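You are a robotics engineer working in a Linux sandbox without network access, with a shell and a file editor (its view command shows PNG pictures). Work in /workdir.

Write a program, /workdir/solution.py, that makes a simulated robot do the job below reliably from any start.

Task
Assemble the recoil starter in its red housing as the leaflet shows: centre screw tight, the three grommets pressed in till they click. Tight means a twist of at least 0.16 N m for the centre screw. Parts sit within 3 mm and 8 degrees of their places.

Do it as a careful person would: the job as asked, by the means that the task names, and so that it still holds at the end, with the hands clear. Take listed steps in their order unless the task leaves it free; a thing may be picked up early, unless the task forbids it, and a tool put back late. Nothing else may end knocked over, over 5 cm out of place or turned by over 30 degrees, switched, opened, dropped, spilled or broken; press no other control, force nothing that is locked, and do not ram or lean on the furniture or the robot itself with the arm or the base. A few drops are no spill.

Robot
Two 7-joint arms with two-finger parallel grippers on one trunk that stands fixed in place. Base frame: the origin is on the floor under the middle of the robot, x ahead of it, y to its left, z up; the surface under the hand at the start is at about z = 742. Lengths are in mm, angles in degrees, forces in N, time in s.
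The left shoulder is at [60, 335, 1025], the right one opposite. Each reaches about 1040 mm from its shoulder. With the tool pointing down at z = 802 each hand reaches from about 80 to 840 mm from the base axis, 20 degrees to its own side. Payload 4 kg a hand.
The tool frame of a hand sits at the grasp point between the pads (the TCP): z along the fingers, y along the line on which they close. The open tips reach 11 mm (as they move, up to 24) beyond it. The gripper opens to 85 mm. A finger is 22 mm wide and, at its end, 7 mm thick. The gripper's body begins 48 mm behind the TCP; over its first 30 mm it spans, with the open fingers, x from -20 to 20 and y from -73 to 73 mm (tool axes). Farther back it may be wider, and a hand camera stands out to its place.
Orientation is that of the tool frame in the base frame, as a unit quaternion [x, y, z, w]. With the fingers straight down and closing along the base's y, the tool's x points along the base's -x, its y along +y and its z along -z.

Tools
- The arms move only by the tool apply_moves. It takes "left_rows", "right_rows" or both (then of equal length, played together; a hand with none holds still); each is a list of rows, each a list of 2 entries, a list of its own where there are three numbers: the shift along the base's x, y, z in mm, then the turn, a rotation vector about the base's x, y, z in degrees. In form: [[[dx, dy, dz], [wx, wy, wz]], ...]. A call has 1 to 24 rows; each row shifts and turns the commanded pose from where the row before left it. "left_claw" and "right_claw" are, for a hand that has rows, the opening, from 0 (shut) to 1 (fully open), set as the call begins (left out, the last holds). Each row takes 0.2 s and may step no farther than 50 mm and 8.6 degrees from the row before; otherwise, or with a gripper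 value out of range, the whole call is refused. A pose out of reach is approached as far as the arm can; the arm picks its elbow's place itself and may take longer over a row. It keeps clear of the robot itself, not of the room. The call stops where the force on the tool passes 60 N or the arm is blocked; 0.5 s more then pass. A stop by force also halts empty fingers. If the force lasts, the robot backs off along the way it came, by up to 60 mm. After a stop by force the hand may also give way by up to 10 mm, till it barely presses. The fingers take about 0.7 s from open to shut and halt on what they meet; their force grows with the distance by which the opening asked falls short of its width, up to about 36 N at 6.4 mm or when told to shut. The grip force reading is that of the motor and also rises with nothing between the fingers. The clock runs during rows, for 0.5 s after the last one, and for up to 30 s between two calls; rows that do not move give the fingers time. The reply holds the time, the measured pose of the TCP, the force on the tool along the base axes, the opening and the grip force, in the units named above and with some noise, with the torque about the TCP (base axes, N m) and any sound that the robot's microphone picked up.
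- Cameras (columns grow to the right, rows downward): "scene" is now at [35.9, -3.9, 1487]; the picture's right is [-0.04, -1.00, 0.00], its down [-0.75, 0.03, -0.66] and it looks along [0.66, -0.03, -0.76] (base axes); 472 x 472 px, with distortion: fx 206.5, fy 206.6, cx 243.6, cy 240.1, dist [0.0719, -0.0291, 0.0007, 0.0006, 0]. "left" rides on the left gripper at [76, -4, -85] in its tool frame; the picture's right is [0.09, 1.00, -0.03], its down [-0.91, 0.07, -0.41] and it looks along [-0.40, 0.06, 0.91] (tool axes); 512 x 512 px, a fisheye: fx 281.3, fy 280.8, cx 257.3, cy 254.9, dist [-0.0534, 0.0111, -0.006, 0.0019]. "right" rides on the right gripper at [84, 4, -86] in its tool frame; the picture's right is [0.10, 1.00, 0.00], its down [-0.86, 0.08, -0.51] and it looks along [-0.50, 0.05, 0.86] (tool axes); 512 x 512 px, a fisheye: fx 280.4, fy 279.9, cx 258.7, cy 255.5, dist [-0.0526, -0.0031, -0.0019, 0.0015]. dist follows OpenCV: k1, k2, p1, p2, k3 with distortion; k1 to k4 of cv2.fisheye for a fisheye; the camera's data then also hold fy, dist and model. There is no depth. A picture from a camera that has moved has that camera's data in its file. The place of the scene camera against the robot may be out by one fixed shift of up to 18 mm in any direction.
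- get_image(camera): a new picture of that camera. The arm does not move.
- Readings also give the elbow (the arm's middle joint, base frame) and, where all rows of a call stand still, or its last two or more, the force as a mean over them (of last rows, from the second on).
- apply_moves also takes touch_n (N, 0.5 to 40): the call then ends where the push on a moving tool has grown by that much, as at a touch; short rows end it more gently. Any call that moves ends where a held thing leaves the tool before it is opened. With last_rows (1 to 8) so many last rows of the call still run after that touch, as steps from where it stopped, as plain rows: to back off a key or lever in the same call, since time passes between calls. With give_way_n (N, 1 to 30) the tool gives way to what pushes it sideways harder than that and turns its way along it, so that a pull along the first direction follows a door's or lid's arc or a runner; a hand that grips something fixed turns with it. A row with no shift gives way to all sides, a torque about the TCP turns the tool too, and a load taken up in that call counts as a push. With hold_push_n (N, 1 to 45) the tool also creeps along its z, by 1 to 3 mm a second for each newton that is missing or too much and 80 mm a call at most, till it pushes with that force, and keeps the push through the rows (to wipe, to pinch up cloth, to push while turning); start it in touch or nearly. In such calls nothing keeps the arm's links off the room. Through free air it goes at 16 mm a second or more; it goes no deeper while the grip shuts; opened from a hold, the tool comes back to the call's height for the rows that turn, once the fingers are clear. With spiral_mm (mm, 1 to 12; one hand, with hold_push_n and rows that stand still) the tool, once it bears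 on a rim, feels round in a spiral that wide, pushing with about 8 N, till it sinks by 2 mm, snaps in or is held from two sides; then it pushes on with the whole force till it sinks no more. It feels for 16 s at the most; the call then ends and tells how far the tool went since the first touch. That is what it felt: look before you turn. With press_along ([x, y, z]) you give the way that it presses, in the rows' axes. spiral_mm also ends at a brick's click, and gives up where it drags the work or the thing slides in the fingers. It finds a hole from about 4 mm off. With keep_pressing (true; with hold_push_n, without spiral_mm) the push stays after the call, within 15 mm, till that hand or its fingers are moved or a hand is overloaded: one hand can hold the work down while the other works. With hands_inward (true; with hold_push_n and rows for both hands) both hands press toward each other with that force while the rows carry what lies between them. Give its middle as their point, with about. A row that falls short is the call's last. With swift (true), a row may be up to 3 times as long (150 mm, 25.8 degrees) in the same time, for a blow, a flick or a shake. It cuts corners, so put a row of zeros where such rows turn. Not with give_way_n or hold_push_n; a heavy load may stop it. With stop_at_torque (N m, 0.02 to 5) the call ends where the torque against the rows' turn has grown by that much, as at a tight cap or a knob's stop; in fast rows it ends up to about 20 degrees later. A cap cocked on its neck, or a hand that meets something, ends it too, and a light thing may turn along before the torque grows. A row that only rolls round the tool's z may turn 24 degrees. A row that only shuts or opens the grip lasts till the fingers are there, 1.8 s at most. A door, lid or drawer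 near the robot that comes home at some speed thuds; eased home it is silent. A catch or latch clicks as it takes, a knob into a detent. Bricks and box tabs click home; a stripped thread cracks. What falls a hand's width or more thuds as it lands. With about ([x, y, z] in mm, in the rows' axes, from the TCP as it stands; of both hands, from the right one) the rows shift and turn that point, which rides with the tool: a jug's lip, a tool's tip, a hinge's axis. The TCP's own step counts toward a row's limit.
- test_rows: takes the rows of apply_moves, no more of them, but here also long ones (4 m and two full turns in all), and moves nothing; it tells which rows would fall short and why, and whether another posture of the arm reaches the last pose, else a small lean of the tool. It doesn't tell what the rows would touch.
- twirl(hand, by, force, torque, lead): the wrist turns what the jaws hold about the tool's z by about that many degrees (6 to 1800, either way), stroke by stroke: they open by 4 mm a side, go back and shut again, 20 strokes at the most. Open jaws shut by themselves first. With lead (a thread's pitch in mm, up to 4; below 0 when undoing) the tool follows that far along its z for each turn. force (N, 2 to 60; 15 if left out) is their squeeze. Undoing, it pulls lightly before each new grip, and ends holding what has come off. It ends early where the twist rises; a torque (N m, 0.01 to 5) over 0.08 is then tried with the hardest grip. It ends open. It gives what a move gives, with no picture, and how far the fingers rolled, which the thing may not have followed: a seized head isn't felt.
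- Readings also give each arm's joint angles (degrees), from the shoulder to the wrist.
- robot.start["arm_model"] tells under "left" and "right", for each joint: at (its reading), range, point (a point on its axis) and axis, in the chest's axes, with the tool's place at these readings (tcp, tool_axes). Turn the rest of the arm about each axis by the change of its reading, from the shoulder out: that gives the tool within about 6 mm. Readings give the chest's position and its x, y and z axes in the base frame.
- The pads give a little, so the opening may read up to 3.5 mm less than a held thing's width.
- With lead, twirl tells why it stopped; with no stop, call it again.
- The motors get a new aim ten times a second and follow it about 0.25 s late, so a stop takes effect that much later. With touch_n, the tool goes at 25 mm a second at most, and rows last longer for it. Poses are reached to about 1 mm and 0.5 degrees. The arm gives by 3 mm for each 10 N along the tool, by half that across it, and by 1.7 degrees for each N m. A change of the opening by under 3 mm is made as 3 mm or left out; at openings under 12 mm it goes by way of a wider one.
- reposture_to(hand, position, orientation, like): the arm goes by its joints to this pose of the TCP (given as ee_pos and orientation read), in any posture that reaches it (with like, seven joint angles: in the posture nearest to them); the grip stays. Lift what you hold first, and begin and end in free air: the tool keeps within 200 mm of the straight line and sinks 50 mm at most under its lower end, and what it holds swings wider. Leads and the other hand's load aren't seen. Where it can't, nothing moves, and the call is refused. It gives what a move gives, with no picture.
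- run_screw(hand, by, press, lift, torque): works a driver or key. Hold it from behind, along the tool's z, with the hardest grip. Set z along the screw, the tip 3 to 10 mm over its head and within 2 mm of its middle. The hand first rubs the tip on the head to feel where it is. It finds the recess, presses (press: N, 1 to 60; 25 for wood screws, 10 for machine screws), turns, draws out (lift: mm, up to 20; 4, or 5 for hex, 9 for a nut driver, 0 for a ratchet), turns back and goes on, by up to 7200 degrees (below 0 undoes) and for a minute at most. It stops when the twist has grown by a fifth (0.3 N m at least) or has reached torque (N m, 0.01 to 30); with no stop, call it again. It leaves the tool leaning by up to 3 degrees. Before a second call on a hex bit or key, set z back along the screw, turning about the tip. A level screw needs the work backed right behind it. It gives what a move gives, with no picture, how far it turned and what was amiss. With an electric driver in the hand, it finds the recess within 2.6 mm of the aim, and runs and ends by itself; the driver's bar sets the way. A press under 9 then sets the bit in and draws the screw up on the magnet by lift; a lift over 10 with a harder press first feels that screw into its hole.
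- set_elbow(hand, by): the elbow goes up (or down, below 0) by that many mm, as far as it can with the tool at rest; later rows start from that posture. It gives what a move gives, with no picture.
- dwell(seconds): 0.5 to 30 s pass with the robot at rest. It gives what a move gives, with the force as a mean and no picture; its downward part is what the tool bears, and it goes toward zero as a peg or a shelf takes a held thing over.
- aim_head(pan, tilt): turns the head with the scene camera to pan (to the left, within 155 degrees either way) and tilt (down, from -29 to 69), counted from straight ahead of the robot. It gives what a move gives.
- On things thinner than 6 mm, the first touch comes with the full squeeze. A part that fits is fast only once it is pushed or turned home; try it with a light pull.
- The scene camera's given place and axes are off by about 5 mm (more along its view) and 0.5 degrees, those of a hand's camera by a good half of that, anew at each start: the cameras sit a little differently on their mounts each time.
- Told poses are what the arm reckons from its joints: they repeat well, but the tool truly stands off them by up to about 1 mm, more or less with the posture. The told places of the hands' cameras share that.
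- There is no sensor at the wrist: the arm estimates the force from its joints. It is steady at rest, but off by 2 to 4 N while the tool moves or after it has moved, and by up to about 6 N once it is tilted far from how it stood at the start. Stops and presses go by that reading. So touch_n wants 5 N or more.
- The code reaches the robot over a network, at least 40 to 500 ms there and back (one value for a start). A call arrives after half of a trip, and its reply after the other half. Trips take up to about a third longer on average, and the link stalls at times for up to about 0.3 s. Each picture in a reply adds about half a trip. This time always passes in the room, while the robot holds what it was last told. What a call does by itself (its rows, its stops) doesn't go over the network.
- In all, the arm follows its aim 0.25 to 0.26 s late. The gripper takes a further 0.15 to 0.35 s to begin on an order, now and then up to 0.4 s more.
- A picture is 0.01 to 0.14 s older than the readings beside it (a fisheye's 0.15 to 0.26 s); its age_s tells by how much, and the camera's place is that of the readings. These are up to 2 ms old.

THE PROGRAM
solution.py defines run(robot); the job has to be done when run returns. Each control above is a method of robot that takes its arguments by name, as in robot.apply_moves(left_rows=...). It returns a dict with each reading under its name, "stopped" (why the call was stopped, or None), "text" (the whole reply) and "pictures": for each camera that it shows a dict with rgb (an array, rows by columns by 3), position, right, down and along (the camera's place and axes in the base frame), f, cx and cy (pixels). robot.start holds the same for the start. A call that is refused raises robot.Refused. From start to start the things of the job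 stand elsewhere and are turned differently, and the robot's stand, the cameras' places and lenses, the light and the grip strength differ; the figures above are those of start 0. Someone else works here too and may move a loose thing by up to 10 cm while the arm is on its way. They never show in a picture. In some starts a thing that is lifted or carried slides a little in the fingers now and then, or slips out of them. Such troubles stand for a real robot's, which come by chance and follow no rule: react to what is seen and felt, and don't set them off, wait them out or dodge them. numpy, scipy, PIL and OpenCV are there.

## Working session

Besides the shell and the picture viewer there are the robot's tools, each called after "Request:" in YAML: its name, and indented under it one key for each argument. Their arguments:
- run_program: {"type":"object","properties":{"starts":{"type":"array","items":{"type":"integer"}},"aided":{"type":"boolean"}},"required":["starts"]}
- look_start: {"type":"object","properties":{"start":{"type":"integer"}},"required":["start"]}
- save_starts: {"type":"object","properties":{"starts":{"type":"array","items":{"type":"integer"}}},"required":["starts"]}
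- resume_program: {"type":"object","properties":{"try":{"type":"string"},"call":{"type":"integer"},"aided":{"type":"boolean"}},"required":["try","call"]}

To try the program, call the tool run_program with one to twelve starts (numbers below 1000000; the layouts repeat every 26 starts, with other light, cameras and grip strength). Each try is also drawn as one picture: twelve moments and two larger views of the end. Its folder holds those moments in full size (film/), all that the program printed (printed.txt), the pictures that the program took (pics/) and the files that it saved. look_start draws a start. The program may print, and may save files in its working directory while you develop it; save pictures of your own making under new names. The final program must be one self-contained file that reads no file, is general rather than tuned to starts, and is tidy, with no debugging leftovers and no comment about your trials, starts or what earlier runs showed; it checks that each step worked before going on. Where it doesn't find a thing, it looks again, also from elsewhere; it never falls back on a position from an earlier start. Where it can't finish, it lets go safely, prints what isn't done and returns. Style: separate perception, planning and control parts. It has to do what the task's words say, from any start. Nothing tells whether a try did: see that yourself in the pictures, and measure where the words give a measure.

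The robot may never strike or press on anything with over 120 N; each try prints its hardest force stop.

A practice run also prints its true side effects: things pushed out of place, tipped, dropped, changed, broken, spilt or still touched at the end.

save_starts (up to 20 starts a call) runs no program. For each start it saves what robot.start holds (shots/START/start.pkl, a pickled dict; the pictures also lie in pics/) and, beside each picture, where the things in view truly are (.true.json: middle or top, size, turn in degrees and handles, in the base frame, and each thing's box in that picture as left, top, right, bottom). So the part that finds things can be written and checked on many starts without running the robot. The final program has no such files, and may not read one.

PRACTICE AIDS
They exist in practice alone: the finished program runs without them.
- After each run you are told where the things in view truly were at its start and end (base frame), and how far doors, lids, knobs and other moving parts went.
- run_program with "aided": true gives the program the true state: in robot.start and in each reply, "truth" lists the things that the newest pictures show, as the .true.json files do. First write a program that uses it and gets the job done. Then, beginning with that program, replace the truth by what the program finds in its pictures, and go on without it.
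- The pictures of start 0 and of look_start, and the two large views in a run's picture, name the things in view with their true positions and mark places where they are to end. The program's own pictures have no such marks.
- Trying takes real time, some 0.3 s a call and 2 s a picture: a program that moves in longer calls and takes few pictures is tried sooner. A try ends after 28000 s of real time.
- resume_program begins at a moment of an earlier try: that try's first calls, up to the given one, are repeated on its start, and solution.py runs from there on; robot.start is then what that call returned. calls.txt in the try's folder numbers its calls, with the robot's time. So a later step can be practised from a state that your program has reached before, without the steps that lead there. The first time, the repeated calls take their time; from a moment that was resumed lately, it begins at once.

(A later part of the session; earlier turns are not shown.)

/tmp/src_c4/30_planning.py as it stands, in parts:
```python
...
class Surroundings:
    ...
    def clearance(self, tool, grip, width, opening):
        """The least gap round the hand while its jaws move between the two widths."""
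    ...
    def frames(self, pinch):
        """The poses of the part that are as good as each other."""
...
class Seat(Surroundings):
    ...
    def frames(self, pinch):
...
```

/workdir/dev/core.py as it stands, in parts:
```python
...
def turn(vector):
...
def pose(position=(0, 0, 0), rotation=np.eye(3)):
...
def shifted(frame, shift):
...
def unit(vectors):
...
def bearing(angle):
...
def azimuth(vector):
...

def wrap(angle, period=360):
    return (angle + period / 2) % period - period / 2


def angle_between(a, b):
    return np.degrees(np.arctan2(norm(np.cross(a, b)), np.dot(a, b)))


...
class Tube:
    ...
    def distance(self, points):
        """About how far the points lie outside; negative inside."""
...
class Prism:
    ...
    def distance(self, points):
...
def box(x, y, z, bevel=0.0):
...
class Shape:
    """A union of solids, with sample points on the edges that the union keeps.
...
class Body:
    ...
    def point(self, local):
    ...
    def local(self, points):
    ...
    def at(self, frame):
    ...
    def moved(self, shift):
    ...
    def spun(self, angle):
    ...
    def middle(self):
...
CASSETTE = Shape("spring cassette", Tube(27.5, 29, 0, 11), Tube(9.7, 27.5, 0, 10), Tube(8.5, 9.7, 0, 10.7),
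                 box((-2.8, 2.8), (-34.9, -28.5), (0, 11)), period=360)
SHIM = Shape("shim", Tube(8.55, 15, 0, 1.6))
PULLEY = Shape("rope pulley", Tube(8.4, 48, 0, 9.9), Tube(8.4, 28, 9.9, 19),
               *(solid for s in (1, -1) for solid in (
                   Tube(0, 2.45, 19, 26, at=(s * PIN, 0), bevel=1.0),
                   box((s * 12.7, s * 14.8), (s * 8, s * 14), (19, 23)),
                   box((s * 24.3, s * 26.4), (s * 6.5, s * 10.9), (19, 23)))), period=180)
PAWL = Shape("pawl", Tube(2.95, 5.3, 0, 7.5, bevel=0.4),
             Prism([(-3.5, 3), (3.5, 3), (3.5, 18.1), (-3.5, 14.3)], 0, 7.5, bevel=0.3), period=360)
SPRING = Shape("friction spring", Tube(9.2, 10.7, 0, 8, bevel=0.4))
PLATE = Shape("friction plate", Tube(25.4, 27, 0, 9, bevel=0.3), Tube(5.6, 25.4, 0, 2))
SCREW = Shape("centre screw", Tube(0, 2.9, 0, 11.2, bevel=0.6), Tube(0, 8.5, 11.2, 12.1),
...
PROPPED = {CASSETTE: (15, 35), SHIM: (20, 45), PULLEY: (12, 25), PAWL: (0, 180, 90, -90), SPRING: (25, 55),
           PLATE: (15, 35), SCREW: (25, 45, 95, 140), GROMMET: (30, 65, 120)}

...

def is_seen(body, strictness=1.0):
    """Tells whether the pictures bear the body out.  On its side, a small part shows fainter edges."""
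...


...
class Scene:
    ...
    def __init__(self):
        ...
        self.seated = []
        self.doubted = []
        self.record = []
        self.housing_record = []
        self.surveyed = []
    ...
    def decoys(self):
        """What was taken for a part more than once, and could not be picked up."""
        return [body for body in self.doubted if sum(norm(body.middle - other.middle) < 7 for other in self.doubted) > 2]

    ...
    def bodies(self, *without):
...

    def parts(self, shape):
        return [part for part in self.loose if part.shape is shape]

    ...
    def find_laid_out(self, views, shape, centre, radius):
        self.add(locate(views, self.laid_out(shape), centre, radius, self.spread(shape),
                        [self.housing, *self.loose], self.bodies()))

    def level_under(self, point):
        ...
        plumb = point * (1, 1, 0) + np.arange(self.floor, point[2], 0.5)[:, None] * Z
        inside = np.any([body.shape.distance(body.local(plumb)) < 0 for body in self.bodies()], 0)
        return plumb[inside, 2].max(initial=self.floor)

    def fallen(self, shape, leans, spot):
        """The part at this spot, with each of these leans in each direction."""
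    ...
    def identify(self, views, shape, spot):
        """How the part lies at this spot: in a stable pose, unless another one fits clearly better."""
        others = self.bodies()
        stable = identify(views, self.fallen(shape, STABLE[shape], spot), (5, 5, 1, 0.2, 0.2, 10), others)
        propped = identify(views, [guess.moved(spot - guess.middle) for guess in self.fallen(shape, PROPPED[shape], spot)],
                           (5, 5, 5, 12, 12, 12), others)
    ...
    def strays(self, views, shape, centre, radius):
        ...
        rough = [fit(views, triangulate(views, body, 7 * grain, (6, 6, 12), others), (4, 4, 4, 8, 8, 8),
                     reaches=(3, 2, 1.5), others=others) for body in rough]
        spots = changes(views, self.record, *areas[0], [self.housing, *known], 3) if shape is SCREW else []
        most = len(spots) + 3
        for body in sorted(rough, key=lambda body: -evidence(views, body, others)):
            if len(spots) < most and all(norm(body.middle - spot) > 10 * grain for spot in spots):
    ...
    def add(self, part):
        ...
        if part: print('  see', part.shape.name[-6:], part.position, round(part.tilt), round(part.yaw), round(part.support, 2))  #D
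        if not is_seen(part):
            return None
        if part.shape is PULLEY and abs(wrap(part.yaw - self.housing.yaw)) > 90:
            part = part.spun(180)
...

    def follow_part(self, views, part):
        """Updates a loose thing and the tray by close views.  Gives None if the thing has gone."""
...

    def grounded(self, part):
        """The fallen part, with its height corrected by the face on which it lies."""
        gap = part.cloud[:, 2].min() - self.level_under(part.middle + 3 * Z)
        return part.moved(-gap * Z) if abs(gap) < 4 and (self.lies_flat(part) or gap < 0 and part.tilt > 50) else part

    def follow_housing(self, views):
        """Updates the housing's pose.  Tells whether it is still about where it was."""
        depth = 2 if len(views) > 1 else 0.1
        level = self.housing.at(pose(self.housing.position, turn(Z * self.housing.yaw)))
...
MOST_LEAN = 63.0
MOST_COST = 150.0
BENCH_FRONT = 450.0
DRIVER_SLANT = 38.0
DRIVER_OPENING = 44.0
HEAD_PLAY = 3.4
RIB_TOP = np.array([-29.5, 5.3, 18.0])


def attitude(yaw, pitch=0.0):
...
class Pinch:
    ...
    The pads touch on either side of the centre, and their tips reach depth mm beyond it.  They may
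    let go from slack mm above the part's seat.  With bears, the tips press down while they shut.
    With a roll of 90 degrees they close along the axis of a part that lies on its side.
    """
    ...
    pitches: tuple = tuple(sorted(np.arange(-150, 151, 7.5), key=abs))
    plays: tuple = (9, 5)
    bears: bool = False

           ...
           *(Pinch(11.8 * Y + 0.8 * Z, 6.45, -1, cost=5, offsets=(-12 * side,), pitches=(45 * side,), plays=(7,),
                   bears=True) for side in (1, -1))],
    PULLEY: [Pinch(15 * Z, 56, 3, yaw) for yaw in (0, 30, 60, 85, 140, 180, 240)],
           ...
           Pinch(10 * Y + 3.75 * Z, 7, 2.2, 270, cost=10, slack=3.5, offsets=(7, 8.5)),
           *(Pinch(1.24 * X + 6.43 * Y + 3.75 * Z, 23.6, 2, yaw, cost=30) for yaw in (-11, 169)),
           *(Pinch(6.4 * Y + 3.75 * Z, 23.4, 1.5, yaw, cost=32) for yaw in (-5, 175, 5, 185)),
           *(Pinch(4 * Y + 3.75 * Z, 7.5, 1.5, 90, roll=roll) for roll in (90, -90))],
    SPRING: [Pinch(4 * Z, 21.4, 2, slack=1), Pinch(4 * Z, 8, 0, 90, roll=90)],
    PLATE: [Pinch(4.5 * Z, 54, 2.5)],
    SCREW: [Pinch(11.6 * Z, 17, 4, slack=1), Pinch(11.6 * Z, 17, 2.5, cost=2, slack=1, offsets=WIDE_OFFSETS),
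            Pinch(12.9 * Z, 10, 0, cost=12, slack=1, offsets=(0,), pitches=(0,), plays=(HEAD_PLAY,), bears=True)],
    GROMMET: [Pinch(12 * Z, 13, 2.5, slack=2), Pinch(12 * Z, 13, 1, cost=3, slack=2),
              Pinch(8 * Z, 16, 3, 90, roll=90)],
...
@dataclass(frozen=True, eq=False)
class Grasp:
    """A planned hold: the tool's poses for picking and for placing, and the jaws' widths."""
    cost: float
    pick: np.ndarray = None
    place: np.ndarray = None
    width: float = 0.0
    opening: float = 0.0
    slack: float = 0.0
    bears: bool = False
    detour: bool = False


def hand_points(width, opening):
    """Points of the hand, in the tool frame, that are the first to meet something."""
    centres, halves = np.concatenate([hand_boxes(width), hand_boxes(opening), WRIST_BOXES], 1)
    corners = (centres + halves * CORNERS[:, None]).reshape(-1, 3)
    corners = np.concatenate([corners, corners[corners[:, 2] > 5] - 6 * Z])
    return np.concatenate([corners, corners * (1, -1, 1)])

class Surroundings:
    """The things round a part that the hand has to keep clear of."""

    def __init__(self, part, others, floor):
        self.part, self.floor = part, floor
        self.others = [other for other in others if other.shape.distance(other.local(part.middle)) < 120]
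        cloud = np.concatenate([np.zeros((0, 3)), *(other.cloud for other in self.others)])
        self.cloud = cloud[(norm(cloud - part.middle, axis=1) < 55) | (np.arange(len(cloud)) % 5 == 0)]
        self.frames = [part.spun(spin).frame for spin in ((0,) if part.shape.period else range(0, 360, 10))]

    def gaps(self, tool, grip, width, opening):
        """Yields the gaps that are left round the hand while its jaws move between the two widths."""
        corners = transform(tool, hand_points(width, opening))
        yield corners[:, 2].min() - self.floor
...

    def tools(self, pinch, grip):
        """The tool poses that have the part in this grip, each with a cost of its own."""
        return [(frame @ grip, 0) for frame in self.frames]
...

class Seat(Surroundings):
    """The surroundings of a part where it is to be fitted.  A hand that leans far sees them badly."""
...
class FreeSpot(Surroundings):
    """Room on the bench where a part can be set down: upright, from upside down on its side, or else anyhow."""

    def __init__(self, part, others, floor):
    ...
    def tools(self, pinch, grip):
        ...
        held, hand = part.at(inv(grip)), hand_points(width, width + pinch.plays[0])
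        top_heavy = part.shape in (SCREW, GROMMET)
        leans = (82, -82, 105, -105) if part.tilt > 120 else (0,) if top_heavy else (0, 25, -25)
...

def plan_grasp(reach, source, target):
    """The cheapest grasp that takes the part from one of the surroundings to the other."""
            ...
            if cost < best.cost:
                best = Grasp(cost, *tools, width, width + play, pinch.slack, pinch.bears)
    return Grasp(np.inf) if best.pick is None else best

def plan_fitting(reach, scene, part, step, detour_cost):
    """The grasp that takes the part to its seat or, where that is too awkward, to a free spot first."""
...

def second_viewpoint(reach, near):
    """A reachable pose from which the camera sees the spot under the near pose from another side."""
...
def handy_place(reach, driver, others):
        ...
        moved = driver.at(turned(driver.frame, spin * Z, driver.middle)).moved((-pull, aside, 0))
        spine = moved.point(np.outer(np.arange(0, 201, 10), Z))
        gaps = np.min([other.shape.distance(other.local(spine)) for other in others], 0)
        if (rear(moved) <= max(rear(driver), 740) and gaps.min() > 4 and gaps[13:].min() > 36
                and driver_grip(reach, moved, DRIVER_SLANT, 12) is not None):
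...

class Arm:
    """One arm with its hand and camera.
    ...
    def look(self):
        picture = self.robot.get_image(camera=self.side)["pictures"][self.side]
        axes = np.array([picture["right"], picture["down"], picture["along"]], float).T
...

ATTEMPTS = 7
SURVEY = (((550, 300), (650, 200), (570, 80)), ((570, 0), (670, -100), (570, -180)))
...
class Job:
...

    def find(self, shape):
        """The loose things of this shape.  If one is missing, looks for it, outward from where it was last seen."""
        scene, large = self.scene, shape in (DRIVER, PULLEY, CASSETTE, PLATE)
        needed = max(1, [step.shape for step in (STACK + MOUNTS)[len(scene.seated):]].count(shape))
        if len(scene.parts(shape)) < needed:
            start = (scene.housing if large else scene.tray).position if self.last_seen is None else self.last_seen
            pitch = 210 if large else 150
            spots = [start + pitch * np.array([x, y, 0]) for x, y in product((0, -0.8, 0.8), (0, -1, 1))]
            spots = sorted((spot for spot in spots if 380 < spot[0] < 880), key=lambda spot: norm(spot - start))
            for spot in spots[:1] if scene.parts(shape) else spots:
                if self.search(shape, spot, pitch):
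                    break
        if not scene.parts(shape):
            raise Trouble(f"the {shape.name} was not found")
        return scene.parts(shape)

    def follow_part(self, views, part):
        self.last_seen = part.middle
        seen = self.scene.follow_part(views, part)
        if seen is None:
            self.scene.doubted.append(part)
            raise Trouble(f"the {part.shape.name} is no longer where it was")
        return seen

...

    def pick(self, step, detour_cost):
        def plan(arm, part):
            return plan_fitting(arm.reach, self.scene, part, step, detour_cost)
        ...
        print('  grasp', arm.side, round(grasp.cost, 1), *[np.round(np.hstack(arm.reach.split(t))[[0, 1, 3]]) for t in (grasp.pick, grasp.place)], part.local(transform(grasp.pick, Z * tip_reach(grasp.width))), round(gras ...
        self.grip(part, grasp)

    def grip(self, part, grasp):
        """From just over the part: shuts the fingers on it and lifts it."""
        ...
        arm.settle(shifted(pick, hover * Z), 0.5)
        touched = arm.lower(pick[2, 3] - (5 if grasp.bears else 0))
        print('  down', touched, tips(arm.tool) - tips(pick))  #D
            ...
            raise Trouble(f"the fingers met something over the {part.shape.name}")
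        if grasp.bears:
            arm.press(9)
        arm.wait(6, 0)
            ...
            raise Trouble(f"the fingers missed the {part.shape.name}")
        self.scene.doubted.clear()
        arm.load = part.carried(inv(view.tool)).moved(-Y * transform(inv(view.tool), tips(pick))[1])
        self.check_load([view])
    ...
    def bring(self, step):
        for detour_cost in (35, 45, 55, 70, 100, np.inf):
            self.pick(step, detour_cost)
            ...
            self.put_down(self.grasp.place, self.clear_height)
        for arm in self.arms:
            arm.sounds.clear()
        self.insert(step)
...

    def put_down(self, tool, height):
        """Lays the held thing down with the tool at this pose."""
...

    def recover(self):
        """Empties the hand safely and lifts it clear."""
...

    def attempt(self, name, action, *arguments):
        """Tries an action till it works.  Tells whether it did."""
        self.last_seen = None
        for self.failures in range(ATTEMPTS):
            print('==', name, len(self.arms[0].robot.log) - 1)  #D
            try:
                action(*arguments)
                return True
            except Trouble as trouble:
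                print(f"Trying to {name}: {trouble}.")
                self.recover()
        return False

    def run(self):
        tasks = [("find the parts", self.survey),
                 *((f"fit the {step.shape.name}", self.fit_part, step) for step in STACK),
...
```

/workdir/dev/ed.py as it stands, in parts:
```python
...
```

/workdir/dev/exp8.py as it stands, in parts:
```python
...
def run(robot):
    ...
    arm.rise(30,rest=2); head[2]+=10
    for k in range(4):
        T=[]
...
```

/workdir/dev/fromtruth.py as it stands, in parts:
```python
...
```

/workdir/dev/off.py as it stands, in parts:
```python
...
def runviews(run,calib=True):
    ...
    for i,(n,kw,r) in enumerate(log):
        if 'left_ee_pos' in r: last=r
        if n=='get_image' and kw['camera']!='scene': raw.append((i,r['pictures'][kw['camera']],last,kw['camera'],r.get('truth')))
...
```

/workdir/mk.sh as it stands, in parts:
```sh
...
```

View /tmp/a.png

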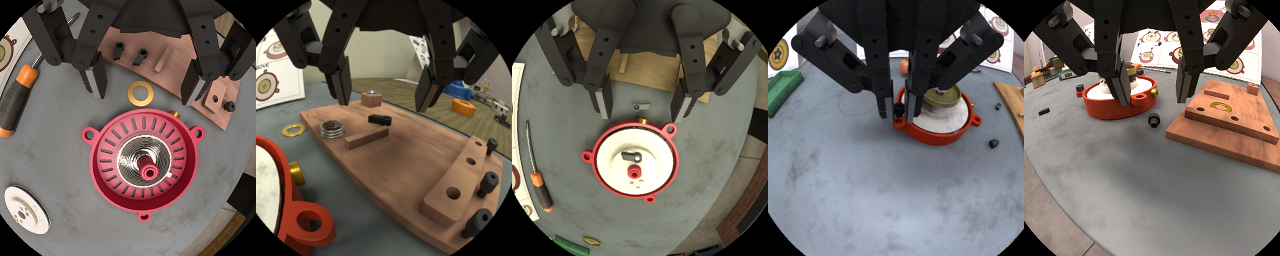

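```bash
cd /workdir && cat > /tmp/a.py <<'E'
import re,glob,collections
D=collections.defaultdict(list)
for f in glob.glob('runs/028*/dbg.txt')+glob.glob('runs/030*/dbg.txt'):
    for sec in open(f).read().split('== ')[1:]:
        n=re.sub(r'[\d ]+$','',sec.split('\n')[0]).split()[-1]
        for l in sec.split('\n'):
            if l.startswith('  stray'):
                for m in re.findall(r'\(([^)]*)\)',l):
                    v=[float(x) for x in m.split(',')]; D[n].append(v[3:])
for n,v in D.items():
    print(n,'old:',sorted({(s,int(t)) for t,s,nv in v if 0<abs(nv)<.2})[::-1][:5],'new:',sorted(s for t,s,nv in v if nv>.35)[::4])
E
python /tmp/a.py
```

```text
cassette old: [] new: [0.54, 0.68, 0.69, 0.77]
shim old: [(0.65, 44), (0.64, 42), (0.63, 0), (0.6, 20), (0.6, 18)] new: [0.59, 0.64, 0.86, 0.9, 0.92, 0.95, 0.96, 0.98]
pulley old: [] new: [0.53, 0.68, 0.68, 0.72]
pawl old: [(0.65, 110), (0.64, 110), (0.61, 106), (0.59, 0), (0.58, 124)] new: [0.51, 0.54, 0.56, 0.57, 0.58, 0.59, 0.61, 0.62, 0.63, 0.64, 0.66, 0.68, 0.7, 0.7, 0.72, 0.74, 0.77]
spring old: [] new: [0.54, 0.73, 0.75]
plate old: [] new: [0.67, 0.74]
screw old: [(0.53, 63), (0.51, 130), (0.49, 20), (0.49, 0), (0.48, 63)] new: [0.47, 0.52, 0.58, 0.62, 0.62, 0.63, 0.64, 0.68, 0.69, 0.69, 0.7, 0.72]
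grommet old: [] new: [0.44, 0.46, 0.48, 0.5, 0.51, 0.53, 0.56, 0.59, 0.6, 0.61, 0.62, 0.63, 0.64, 0.66, 0.7, 0.76, 0.83, 0.87]
```

```bash
cd /workdir && cat > /tmp/e.py <<'E'
from ed import *
sub('10','''period=360)


CORNERS''','''period=360)
ROPE_EYE = Shape("rope eye", box((55, 63), (-7, 7), (12, 28)))

# In the tray's frame: the bench from its front edge to the foot of the leaflet.
WORK_AREA = box((-600, 185), (-210, 178), (-20, 100))

CORNERS''')
# ---- scene
sub('25','SCREW: (25, 45, 95, 140), GROMMET: (30, 65, 120)}','SCREW: (25, 0, 45, 95, 140), GROMMET: (30, 0, 65, 120)}')
sub('25','''    def parts(self, shape):
''','''    def obstacles(self, *without):
        return [*self.bodies(*without), replace(self.housing, shape=ROPE_EYE)]

    def covers(self, point, margin=0):
        return WORK_AREA.distance(self.tray.local(point) * (1, 1, 0)) < margin

    def parts(self, shape):
''')
sub('25','[self.housing, *self.loose], self.bodies()))','[self.housing, *self.loose, *self.decoys], self.bodies()))')
sub('25','''    def fallen(self''','''    def exposed(self, part):
        """The part's points, without those of a stem that stands in a hole of the tray."""
        stands = part.shape in (SCREW, GROMMET) and part.tilt < 15
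        if stands and self.tray.shape.distance(self.tray.local(part.point(4 * Z))) < 0:
            return part.cloud[norm(part.local(part.cloud)[:, :2], axis=1) > 4.5]
        return part.cloud

    def fallen(self''')
sub('25','''        others = self.bodies()
        gap = min(part.cloud[:, 2].min() - self.floor, *(body.shape.distance(body.local(part.cloud)).min() for body in others))
''','''        others, cloud = self.bodies(), self.exposed(part)
        gap = min(cloud[:, 2].min() - self.floor, clearance(others, cloud).min())
''')
sub('25','''def is_seen(''','''def clearance(bodies, points):
    """How far each point lies from the nearest of the bodies; negative inside one."""
    return np.min([body.shape.distance(body.local(points)) for body in bodies], 0)


def is_seen(''')
sub('25','''        inside = np.any([body.shape.distance(body.local(plumb)) < 0 for body in self.bodies()], 0)
        return plumb[inside, 2].max(initial=self.floor)''','''        return plumb[clearance(self.bodies(), plumb) < 0.25, 2].max(initial=self.floor)''')
sub('25','''reaches=(3, 2, 1.5), others=others) for body in rough]
''','''reaches=(3, 2, 1.5), others=others) for body in rough if self.covers(body.middle)]
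''')
sub('25','''        most = len(spots) + 3
''','''        spots += [body.middle for body in self.doubted[-1:] if norm(body.middle - centre) < 10]
        most = len(spots) + 3
''')
sub('25','''        if not is_seen(part):
            return None
''','''        if not (is_seen(part) and self.covers(part.middle)):
            return None
''')
between('25','    def grounded(self','    def follow_housing','''    def grounded(self, part):
        """The small part, with its height corrected by the face on which it rests."""
        lowest = self.exposed(part)[:, 2].min()
        gap = lowest - self.level_under(np.append(part.middle[:2], lowest + 4.5))
        sunk = gap < 0 and part.shape.radius < 20 and part.shape is not SHIM
        return part.moved(-gap * Z) if abs(gap) < 4 and (sunk or self.lies_flat(part)) else part

''')
sub('25','''        self.doubted = []
''','''        self.doubted = []
        self.failed_picks = []
''')
# ---- planning
sub('30','BENCH_FRONT = 450.0\n','')
sub('30','''RIB_TOP = np.array([-29.5, 5.3, 18.0])
''','''RIB_TOP = np.array([-29.5, 5.3, 18.0])
TRAY_BRINK = np.array([0.0, -105.0, 10.0])
''')
sub('30','''With bears, the tips press down while they shut.
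    With a roll of 90 degrees they close along the axis of a part that lies on its side.''','''With a push, the tips press down while they shut.
    A roll of 90 degrees is for a part that lies on its side, one of 180 for one that lies upside down.''')
sub('30','''    plays: tuple = (9, 5)
    bears: bool = False''','''    plays: tuple = (9, 5)
    push: float = 0.0''')
sub('30','bears=True) for side in (1, -1))]','push=17) for side in (1, -1))]')
between('30','           *(Pinch(1.24 * X','    SPRING: [','''           *(Pinch(3.75 * Z, 10.6, 2, yaw, roll=180, offsets=(offset,)) for yaw, offset in ((90, -5), (270, 5))),
           *(Pinch(4 * Y + 3.75 * Z, 7.5, 2, yaw, roll=roll) for yaw, roll in product((90, 270), (90, -90)))],
''')
between('30','    SCREW: [Pinch','    GROMMET: [','''    SCREW: [Pinch(11.6 * Z, 17, 5.5, slack=1), Pinch(11.6 * Z, 17, 3, cost=6, slack=1, offsets=WIDE_OFFSETS),
            Pinch(12.9 * Z, 10, 0, cost=12, slack=1, offsets=(0,), pitches=(0,), plays=(HEAD_PLAY,), push=9),
            Pinch(4.5 * Z, 5.8, 3, cost=4, roll=180)],
''')
between('30','class Grasp:','def hand_points','''class Grasp:
    """A planned hold: the tool's poses for picking and for placing, and the jaws' widths.

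    A detour only brings the part into a better pose; its shove is a level move that drags or topples it.
    """
    cost: float
    pick: np.ndarray = None
    place: np.ndarray = None
    width: float = 0.0
    opening: float = 0.0
    slack: float = 0.0
    push: float = 0.0
    detour: bool = False
    shove: np.ndarray = None


''')
between('30','class Surroundings:','    def gaps(','''class Surroundings:
    """The things round a part that the hand has to keep clear of as it comes down, and the poses that have failed."""

    def __init__(self, part, others, floor, failed=()):
        self.part, self.floor, self.failed = part, floor, failed
        self.others = [other for other in others if clearance([other], part.middle) < 120]
        cloud = np.concatenate([np.zeros((0, 3)), *(other.cloud for other in self.others)])
        near = cloud[norm(cloud - part.middle, axis=1) < 55]
        above = near[near[:, 2] > part.middle[2] + 2][::2]
        self.cloud = np.concatenate([cloud[::5], near, above - 6 * Z, above - 12 * Z])
        self.frames = [part.spun(spin).frame for spin in ((0,) if part.shape.period else range(0, 360, 10))]

''')
between('30','''    def tools(self, pinch, grip):
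        """The tool poses that''','class Seat','''    def risk(self, tool, grip, width, opening, limit):
        """What the narrowest gap round the hand costs, worked out only as far as the limit."""
        cost = 0
        for gap in self.gaps(tool, grip, width, opening):
            cost = max(cost, 12 * np.exp(-gap / 0.7) - 150 * min(gap, 0))
            if cost >= limit:
                break
        return cost + 8 * sum(norm((tool - other) * (60, 60, 60, 1)) < 25 for other in self.failed)

    def tools(self, pinch, grip):
        """The tool poses that have the part in this grip, each with a cost of its own."""
        return [(frame @ grip, 0) for frame in self.frames]

    def best_tool(self, reach, pinch, grip, play, limit):
        """The cheapest tool pose that has the part in this grip, with its cost."""
        width, best = pinch.width * self.part.scale, None
        options = [(reach.effort(tool) + cost, tool) for tool, cost in self.tools(pinch, grip) if points_down(tool)]
        for effort, tool in sorted(options, key=lambda option: option[0]):
            if effort >= limit:
                break
            cost = effort + self.risk(tool, grip, width, width + play, limit - effort)
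            if cost < limit:
                limit, best = cost, tool
        return (np.inf if best is None else limit), best


''')
between('30','''    def __init__(self, part, others, floor):
        def merit''','''    def tools(self, pinch, grip):
        part, width''','''    def __init__(self, part, others, scene):
        def merit(spot):
            return (min(clearance(others, spot + 5 * Z), part.shape.radius + 50)
                    - 0.1 * norm(spot - part.middle) - 0.3 * max(0, spot[0] - 540))

        spots = [scene.housing.position + radius * bearing(angle)
                 for radius, angle in product((110, 140, 170), range(75, 286, 15))]
        spot = max((spot for spot in spots if scene.tray.local(spot)[1] > -130), key=merit)
        super().__init__(part.moved(spot - part.middle), others, scene.floor)

''')
sub('30','''def plan_grasp(''','''class Brink(Surroundings):
    """The tray's front edge, with a fallen pawl so laid on it that toppling over turns it toward upright."""

    def __init__(self, part, others, scene):
        def laid(across):
            body = resting(part.shape, part.scale, spot[2] + 0.3,
                           turn(Z * (scene.tray.yaw + 90 - azimuth(across))) @ part.frame[:3, :3])
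            return body.moved((spot - body.middle) * (1, 1, 0))

        spot, flank = scene.tray.point(TRAY_BRINK), part.frame[:3, 0]
        options = [laid(across) for across in ([part.axis] if part.tilt < 135 else [flank, -flank])]
        super().__init__(options[0], others, scene.floor)
        self.frames = [option.frame for option in options]


def plan_grasp(''')
sub('30','pinch.slack, pinch.bears)','pinch.slack, pinch.push)')
between('30','def plan_fitting(','def second_viewpoint','''def plan_drag(reach, source, scene):
    """The move of shut fingertips on a hemmed-in part's top that slides it to where there is more room."""
    part, cloud, best = source.part, source.part.cloud, Grasp(np.inf)
    centre = cloud.mean(0)
    halo = centre + np.concatenate([radius * bearing(np.arange(0, 360, 15)) for radius in (8, 14, 20, 26)])
    feet = cloud * (1, 1, 0) + (cloud[:, 2].min() - 3) * Z

    def buried(points):
        return np.mean(clearance(source.others, points) < 0) if source.others else 0

    def crowding(shove):
        way = np.concatenate([cloud + share * shove + 2 * Z for share in (0.3, 0.6, 1)])
        overhang = max(0, buried(feet) - buried(feet + 1.2 * shove))
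        return buried(halo + shove) + 10 * (buried(way) + overhang) + norm(shove) / 1500

    shove = min((length * bearing(scene.tray.yaw + angle)
                 for length, angle in product((12, 20, 30), range(0, 360, 15))), key=crowding)
    if crowding(shove) < buried(halo) - 0.01:
        top = np.append(centre[:2], cloud[:, 2].max() + 1.5)
        for yaw, offset in product(range(0, 360, 15), (0, 2.5, 5)):
            tool = reach.leaned(pose(top + offset * unit(shove) + 24 * Z, attitude(scene.tray.yaw + yaw)))
            cost = DRAG_COST + offset + reach.effort(tool) + max(
                source.risk(shifted(tool, share * shove), inv(part.frame) @ tool, 0, 0, best.cost) for share in (0, 1))
            if cost < min(best.cost, MOST_COST):
                best = Grasp(cost, tool, shove=shove)
    return best


def plan_detour(reach, source, scene):
    """The cheapest way to bring a part into a pose in which it is easier to take."""
    part, others = source.part, scene.obstacles(source.part)
    if part.shape is SHIM:
        grasp = plan_grasp(reach, source, Surroundings(part.at(pose(scene.tray.point(RIB_TOP))), others, scene.floor))
    elif part.shape is PAWL and part.tilt > 45:
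        grasp = replace(plan_grasp(reach, source, Brink(part, others, scene)), shove=-17 * scene.tray.frame[:3, 1])
    else:
        grasp = plan_grasp(reach, source, FreeSpot(part, others, scene))
    if grasp.cost > DRAG_COST and part.shape.radius < 20:
        grasp = min(grasp, plan_drag(reach, source, scene), key=lambda option: option.cost)
    return grasp


def plan_fitting(reach, scene, part, step, detour_cost):
    """The grasp that takes the part to its seat or, where that is too awkward, a detour."""
    others = scene.obstacles(part)
    source = Surroundings(part, others, scene.floor, scene.failed_picks)
    direct = plan_grasp(reach, source, Seat(scene.seat(step), others, scene.floor))
    if direct.cost < detour_cost:
        return direct
    detour = plan_detour(reach, source, scene)
    return min(direct, replace(detour, cost=detour.cost + detour_cost, detour=True), key=lambda grasp: grasp.cost)


''')
sub('30','MOST_COST = 150.0\n','MOST_COST = 150.0\nDRAG_COST = 25.0\n')
sub('30','''        spine = moved.point(np.outer(np.arange(0, 201, 10), Z))
        gaps = np.min([other.shape.distance(other.local(spine)) for other in others], 0)
''','''        gaps = clearance(others, moved.point(np.outer(np.arange(0, 201, 10), Z)))
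''')
# ---- control
sub('40','''class Arm:''','''class Lost(Trouble):
    """A thing was not found anywhere."""


class Arm:''')
sub('50','ATTEMPTS = 7','ATTEMPTS = 10')
between('50','    def find(self, shape)','    def follow_part','''    def find(self, shape):
        """The loose things of this shape.  If one is missing, looks for it, outward from where it was last seen."""
        scene, large = self.scene, shape in (DRIVER, PULLEY, CASSETTE, PLATE)
        home, pitch = (scene.housing.position + 150 * Y, 210) if large else (scene.tray.position, 150)
        needed = max(1, [step.shape for step in (STACK + MOUNTS)[len(scene.seated):]].count(shape))
        if len(scene.parts(shape)) < needed:
            start = home if self.last_seen is None else self.last_seen
            spots = [start + pitch * np.array([x, y, 0]) for x, y in product((0, -0.8, 0.8), (0, -1, 1, 2))]
            spots = sorted((spot for spot in spots if scene.covers(spot, 15)), key=lambda spot: norm(spot - start))
            for spot in spots[:1] if scene.parts(shape) else spots:
                if self.search(shape, spot, pitch):
                    break
        if not scene.parts(shape) and shape is not DRIVER:
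            scene.find_laid_out(self.look_round(home, 0.8 * pitch, 3), shape, home, 330 if large else 130)
        if not scene.parts(shape):
            scene.doubted.clear()
            raise Lost(f"the {shape.name} was not found")
        return scene.parts(shape)

''')
sub('50','''    def pick(self, step, detour_cost):
        def plan''','''    def approach(self, step, detour_cost):
        """Chooses a part and an arm, goes over the part, and plans the grasp by a close look."""
        def plan''')
sub('50','''        self.grip(part, grasp)

    def grip''','''        return part, grasp

    def drag(self, part, grasp):
        """From just over the part: slides it along with shut fingertips on its top."""
        arm = self.arm
        self.scene.loose.remove(part)
        arm.travel(shifted(grasp.pick, 15 * Z), self.scene.floor + 45, 0)
        arm.settle(shifted(grasp.pick, 6 * Z), 0.6)
        if arm.lower(grasp.pick[2, 3] - 9):
            arm.press(8)
            arm.move(arm.reach.leaned(shifted(arm.aim, grasp.shove)), step=3, rest=1)
            self.last_seen = part.middle + grasp.shove
        arm.lift_off(20)

    def grip''')
sub('50','''        self.scene.doubted.append(part)
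        arm.travel(shifted(pick, (hover''','''        self.scene.doubted.append(part)
        self.scene.failed_picks.append(grasp.pick)
        arm.travel(shifted(pick, (hover''')
sub('50','(5 if grasp.bears else 0)','(5 if grasp.push else 0)')
sub('50','''        if grasp.bears:
            arm.press(9)''','''        if grasp.push:
            arm.press(grasp.push)''')
sub('50','''        self.scene.doubted.clear()
        arm.load''','''        self.scene.doubted, self.scene.failed_picks = [], []
        arm.load''')
between('50','        for detour_cost in (35','''        for arm in self.arms:
            arm.sounds''','''        for detour_cost in (35, 40, 45, 50, 55, 60, 70, 100, np.inf):
            part, grasp = self.approach(step, detour_cost)
            if not grasp.width:
                self.drag(part, grasp)
                continue
            self.grip(part, grasp)
            if not grasp.detour:
                break
            self.put_down(grasp.place, self.clear_height, grasp.shove)
''')
between('50','    def put_down(','    def recover(','''    def put_down(self, tool, height, shove=None):
        """Lays the held thing down with the tool at this pose.  A shove then pushes it on with one finger."""
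        arm = self.arm
        arm.travel(shifted(tool, 12 * Z), height)
        if shove is not None:
            arm.settle(arm.reach.leaned(shifted(tool, 5 * Z)), 0.8)
        arm.lower(tool[2, 3] - (1 if shove is None else 0))
        self.last_seen = arm.held.middle
        if shove is None:
            arm.release(self.grasp.opening)
        else:
            arm.release(arm.width + 14)
            arm.move(shifted(arm.aim, shove), step=2, rest=2)
        arm.rise(45)

''')
between('50','    def attempt(','    def run(self)','''    def attempt(self, name, action, *arguments):
        """Tries an action till it works.  Tells whether it did."""
        self.last_seen, self.failures = None, 0
        while self.failures < ATTEMPTS:
            print('==', name, len(self.arms[0].robot.log) - 1)  #D
            try:
                action(*arguments)
                return True
            except Trouble as trouble:
                print(f"Trying to {name}: {trouble}.")
                self.failures += 4 if isinstance(trouble, Lost) else 1
                self.recover()
        return False

''')
sub('25','''        """What was taken for a part more than once, and could not be picked up."""
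        return [body for body in self.doubted if sum(norm(body.middle - other.middle) < 7 for other in self.doubted) > 2]''','''        """What was faintly like a part, and could not be picked up time and again."""
        return [body for body in self.doubted
                if body.support < 0.75 and sum(norm(body.middle - other.middle) < 7 for other in self.doubted) > 2]''')
E
./py /tmp/e.py && cat > dev/rec.py <<'E'

class Rec(Job):
    """drop-and-recover harness"""
    def truth(s,shape,near):
        ts=next((x for x in ([t for t in r.get('truth',[]) if shape.name in t['name'] and norm(t['centre']-near)<45] for n,_,r in s.robot.log[::-1][:6] if n=='get_image') if x),None)
        return ts and min(ts,key=lambda t:norm(t['centre']-near))
    def approach(s,step,dc):
        part,g=super().approach(step,dc); c=(part.cloud.min(0)+part.cloud.max(0))/2; t=s.truth(step.shape,c)
        kind='DRAG' if not g.width else 'TOPPLE' if g.shove is not None else 'ASIDE' if g.detour else 'DIRECT'
        print('  #',len(s.robot.log),kind,*s.scene.tray.local(c).round().astype(int),'tilt',round(part.tilt),'true',t and round(t['tilt']),'err',t and (c-t['centre']).round().astype(int),'s',round(float(part.support),2),'cost',round(g.cost),'w',round(g.width),'lean',round(angle_between(-Z,g.pick[:3,2])))
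        return part,g
    def insert(s,step): raise StopIteration
    def find(s,shape):
        keep=s.scene.seated; n=max(i for i,k in enumerate(STACK+MOUNTS) if k.shape is shape)
        class L(list):
            def __len__(q): return n if __import__('sys')._getframe(1).f_code.co_name=='find' else list.__len__(q)
        s.scene.seated=L(keep)
        try: return super().find(shape)
        finally: s.scene.seated=keep
    def get(s,step):
        try: s.bring(step)
        except StopIteration: pass
    def cycle(s,step,first):
        arm=s.arm; rng=s.rng
        if not s.failures and not first:
            spot=s.scene.tray.point((rng.uniform(-35,25),rng.uniform(-30,70),rng.uniform(50,80)))
            R=turn(rng.uniform(-1,1,3)*(30,30,0))@attitude(rng.uniform(-40,40)+20*arm.reach.sense)
            arm.travel(pose(spot,R)@pose(-24*Z),s.clear_height)
            s.last_seen=arm.held.middle; arm.load=None
            arm.move(shifted(arm.aim,20*bearing(rng.uniform(0,360))+10*Z),step=6,rest=3,opening=arm.width+14)
        s.get(step)
    def go(s,robot,plan):
        import copy
        s.robot=robot; s.rng=np.random.default_rng(int(robot.start['left_ee_pos'][0]*10)+SEED); s.survey(); sc=s.scene
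        for step,n in plan:
            extra=sc.parts(step.shape)[1:]
            sc.loose=[replace(b,shape=copy.copy(b.shape)) if b in extra else b for b in sc.loose]
            sc.seated=[]
            if step.base is PULLEY: sc.enter(STACK[2])
            for k in range(n+1):
                ok=s.attempt(step.shape.name,s.cycle,step,k==0); print('  # ->',step.shape.name[-5:],ok)
                if not ok: break
            else:
                b=s.arm.held; s.arm.travel(pose(sc.tray.point((-380+40*len(sc.loose)%120,100,45)),attitude(0)),s.clear_height); s.arm.release(50); s.arm.rise(60)
_p=print
def print(*a):
    if str(a[0]).startswith('Trying to'): a=('  # !',a[0].split(': ')[1][4:44])
    _p(*a)
def run(robot): Rec(robot).go(robot,PLAN)
E
printf 'SEED=0\nPLAN=[(STACK[3],7)]\n' > dev/plan.py; ./mk.sh dev/util.py dev/rec.py dev/plan.py dev/dbg.py; cat dev/pl.py
```

```text
# synthetic planning test: fallen parts at random spots
from off import *
import core
core.print=lambda *a:None
sc,V,log,marks=survey_scene(sys.argv[1]); rng=np.random.default_rng(int(sys.argv[2])); R=[Reach(log[0][2],s) for s in ('left','right')]
base=list(sc.loose); steps=STACK+MOUNTS
for k,leans in ((1,(0,)),(3,(86,-86,180)),(5,(90,)),(7,(63,180)),(8,(90,180))):
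    step=steps[k]; sc.seated=[]
    for s in steps[:k]: sc.enter(s)
    for lean in leans:
      res=[]; t0=time.time()
      for rep in range(3):
        sc.loose=[b for b in base if b.shape in [s.shape for s in steps[k+1:]]]
        while True:
            spot=sc.tray.point([rng.uniform(-95,80),rng.uniform(-120,120),40]); l=sc.level_under(spot)
            p=resting(step.shape,sc.housing.scale,l+.4,turn(Z*rng.uniform(0,360))@turn(Y*lean)); p=p.moved((spot-p.middle)*(1,1,0))
            if min(o.shape.distance(o.local(p.cloud)).min() for o in sc.bodies())>-.2: break
        sc.loose.append(p); g,r=min(((plan_fitting(r,sc,p,step,35),r) for r in R),key=lambda x:x[0].cost)
        res.append('none' if g.pick is None else f"{g.cost:.0f}{'D'*g.detour} {[round(angle_between(-Z,t[:3,2])) for t in (g.pick,g.place)]} t{p.carried(g.place@inv(g.pick)).tilt:.0f}")
      print(step.shape.name,lean,res,round(time.time()-t0),flush=True)
```

```bash
cd /workdir && grep -c "plan_drag\|class Brink\|class Lost" solution.py && python - <<'E'
s=open('dev/pl.py').read()
s=s.replace("res.append('none' if g.pick is None else","res.append('none' if g.pick is None else f'{g.cost:.0f} drag{norm(g.shove):.0f}' if not g.width else")
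s=s.replace("(3,(86,-86,180))","(3,(0,86,-86,180))").replace("range(3):","range(4):")
open('dev/pl.py','w').write(s)
E
timeout 570 ./py dev/pl.py 026_start7 1
```

```text
4
shim 0 ['62D [45, 45] t0', '62D [45, 45] t0', '62D [45, 45] t0', '1 [0, 0] t0'] 124
pawl 0 ['30 [22, 23] t0', '39 [30, 30] t0', '5 [0, 0] t0', '6 [0, 0] t0'] 3
pawl 86 ['61 drag30', 'none', 'none', '61 drag12'] 11
pawl -86 ['none', '61 drag12', 'none', '61 drag20'] 10
pawl 180 ['none', 'none', '61 drag12', '61 drag12'] 5
friction spring 90 ['60D [37, 28] t25', '61 drag12', '63D [31, 35] t25', '61D [30, 35] t25'] 70
centre screw 63 ['61 drag20', '32 [48, 15] t0', '59D [3, 60] t0', '58D [3, 60] t0'] 121
centre screw 180 ['72D [45, 30] t105', '72D [45, 30] t105', '72D [45, 30] t105', '61 drag12'] 93
grommet 90 ['49 [61, 30] t0', '72D [31, 60] t0', '50 [60, 30] t0', '80D [30, 60] t0'] 82
```

```bash
cd /workdir && cat > /tmp/a.py <<'E'
from off import *
import core
core.print=lambda *a:None
sc,V,log,marks=survey_scene('026_start7'); R=[Reach(log[0][2],s) for s in ('left','right')]
print([sc.tray.local(g.position).round() for g in sc.parts(GROMMET)])
sc.loose=sc.parts(GROMMET)
p=resting(PAWL,sc.housing.scale,sc.floor+10.4,turn(Z*30)@turn(Y*86)); p=p.moved((sc.tray.point((10,40,0))-p.middle)*(1,1,0))
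B=Brink(p,sc.obstacles(),sc); print(sc.tray.local(B.part.middle),B.part.axis)
for pin in PINCHES[PAWL][-4:]:
    for g,play,c in list(pin.grips(p))[:1]:
        t=B.frames[0]@g; print(points_down(t),[round(r.effort(t),1) for r in R],np.round(list(B.gaps(t,g,7.5,16.5)),1))
E
./py /tmp/a.py
```

```text
[array([ -3., -91.,  10.]), array([ 37., -85.,  10.]), array([-37., -68.,  12.])]
[  -0.   -105.     15.83] [1.   0.03 0.07]
False [np.float64(495.8), np.float64(270.6)] [-269.9   -3.7   -3.6    3.7   23.4   21.3   81.8]
True [np.float64(0.4), np.float64(2.4)] [12.2 -3.7  3.5  1.4 23.6 22.5 82. ]
False [inf, np.float64(268.5)] [-269.9   -3.7   -3.6    3.7   23.4   21.3   81.8]
True [inf, np.float64(0.3)] [12.2 -3.7  3.5  1.4 23.6 22.5 82. ]
```

```bash
cd /workdir && cat > /tmp/e.py <<'E'
from ed import *
sub('30','TRAY_BRINK = np.array([0.0, -105.0, 10.0])\n','''BRINKS = [*(((x, -105, 10), -Y) for x in (0, -20, 20, -40, 40)), *(((-55, y, 10), -X) for y in (-30, 40, 65, 90))]
''')
between('30','class Brink(','def plan_grasp','''class Brink(Surroundings):
    """A free edge of the tray, with a fallen pawl so laid on it that toppling over turns it toward upright."""

    def __init__(self, part, others, scene):
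        def merit(brink):
            way = brink[0] + np.outer((-14, 0, 25), brink[1]) + 6 * Z
            room = clearance([other for other in others if other is not scene.tray], way).min()
            return min(room, 25) - 0.05 * brink[0][0]

        def laid(across):
            rotation = turn(Z * (azimuth(-self.outward) - azimuth(across))) @ part.frame[:3, :3]
            body = resting(part.shape, part.scale, spot[2] + 0.3, rotation)
            return body.moved((spot - body.point((0, 6, 3.75))) * (1, 1, 0))

        spot, self.outward = max(((scene.tray.point(point), scene.tray.frame[:3, :3] @ outward)
                                  for point, outward in BRINKS), key=merit)
        flank = part.frame[:3, 0]
        options = [laid(across) for across in ([part.axis] if part.tilt < 135 else [flank, -flank])]
        super().__init__(options[0], others, scene.floor)
        self.frames = [option.frame for option in options]


''')
sub('30','''        grasp = replace(plan_grasp(reach, source, Brink(part, others, scene)), shove=-17 * scene.tray.frame[:3, 1])
''','''        brink = Brink(part, others, scene)
        grasp = replace(plan_grasp(reach, source, brink), shove=17 * brink.outward)
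''')
sub('30','cost + 8 * sum(','cost + 12 * sum(')
sub('30','''    """Room on the bench where a part can be set down: upright, from upside down on its side, or else anyhow."""
''','''    """Room on the bench where a part can be set down: upright, on its side with its head to the robot, or anyhow."""
''')
between('30','''        top_heavy = part.shape in''','class Brink','''        stands = part.shape is GROMMET and part.tilt <= 120
        leans = (82, 105) if part.tilt > 120 else {SCREW: (63,), GROMMET: (0,)}.get(part.shape, (0, 25))
        turns = [(turn(side * lean * bearing(pinch.yaw + 90)) @ grip[:3, :3], (lean - leans[0]) / 2)
                 for lean in leans for side in {np.sign(lean), -np.sign(lean)}]
        for rotation, cost in (*turns, (DOWN, 70)):
            if points_down(rotation):
                under_part, under_hand = -(held.cloud @ rotation[2]).min(), -(hand @ rotation[2]).min()
                height = max(under_part + 0.5, under_hand + 2.5)
                fall = (height - under_part) * (4 if stands else 0.6)
                for yaw in range(0, 360, 30):
                    axes = turn(Z * yaw) @ rotation
                    origin = (part.middle - axes @ held.middle) * (1, 1, 0) + (self.floor + height) * Z
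                    heading = (axes @ held.axis)[:2] * (part.shape in (SCREW, GROMMET))
                    yield pose(origin, axes), cost + fall + 15 * (heading[0] + norm(heading))


''')
sub('30','Pinch(11.6 * Z, 17, 5.5, slack=1), Pinch(11.6 * Z, 17, 3, cost=6, slack=1, offsets=WIDE_OFFSETS),','*(Pinch(11.6 * Z, 17, depth, cost=cost, slack=1.5) for depth, cost in ((5.5, 0), (3.5, 6))),')
E
./py /tmp/e.py; ./mk.sh dev/util.py dev/rec.py dev/plan.py dev/dbg.py; sed -i 's/^for k,leans in .*/for k,leans in eval(sys.argv[3]):/' dev/pl.py; timeout 570 ./py dev/pl.py 026_start7 1 "((3,(86,-86,180)),(7,(63,180)))"
```

```text
pawl 86 ['37D [4, 4] t86', '37D [4, 4] t86', '36D [4, 4] t86', '36D [4, 4] t86'] 6
pawl -86 ['36D [4, 4] t86', '61 drag20', '37D [4, 4] t86', '36D [4, 4] t86'] 8
pawl 180 ['36D [0, 0] t180', '36D [0, 0] t180', '64 drag20', '106D [45, 45] t180'] 4
centre screw 63 ['62 drag30', '61 drag20', '25 [41, 23] t0', '37 [48, 15] t0'] 63
centre screw 180 ['61 drag20', '73D [45, 30] t105', '72D [45, 30] t105', '72D [45, 30] t105'] 82
```

```bash
cd /workdir && printf 'SEED=0\nPLAN=[(STACK[3],6),(STACK[7],3),(STACK[1],2)]\n' > dev/plan.py; ./mk.sh dev/util.py dev/rec.py dev/plan.py dev/dbg.py; (nohup sh -c 'sleep 400; for i in 1 2 3; do top -bn1 | sed -n "8,11p"; sleep 60; done' > /tmp/top.txt 2>&1 &)
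```

```text
(no output)
```

Request:
run_program:
  starts: [33,29,12]
  aided: true

```text
start 33: the simulator could not run this start; take another

start 29: the simulator could not run this start; take another

start 12: the simulator could not run this start; take another
```

```bash
cd /workdir; ls -d runs/033* 2>/dev/null && ls runs/033*; cat /tmp/top.txt | cut -c1-100; df -h /workdir /tmp | cut -c1-80; free -m | head -2; du -sh runs; ps aux --sort=-%cpu | head -4 | cut -c1-140
```

```text
Filesystem      Size  Used Avail Use% Mounted on
/dev/vda        252G  5.6G   76G   7% /
/dev/vda        252G  5.6G   76G   7% /
               total        used        free      shared  buff/cache   available
Mem:            3984         344        3565          13         311        3640
4.1G	runs
USER       PID %CPU %MEM    VSZ   RSS TTY      STAT START   TIME COMMAND
root         1  0.3  0.3  66500 14116 ?        S<Ll 09:15   2:36 /process_api --firecracker-init --addr 0.0.0.0:2024 --max-ws-buffer-size 32
root      7505  0.1  0.0      0     0 ?        I    20:58   0:01 [kdamond.0]
```

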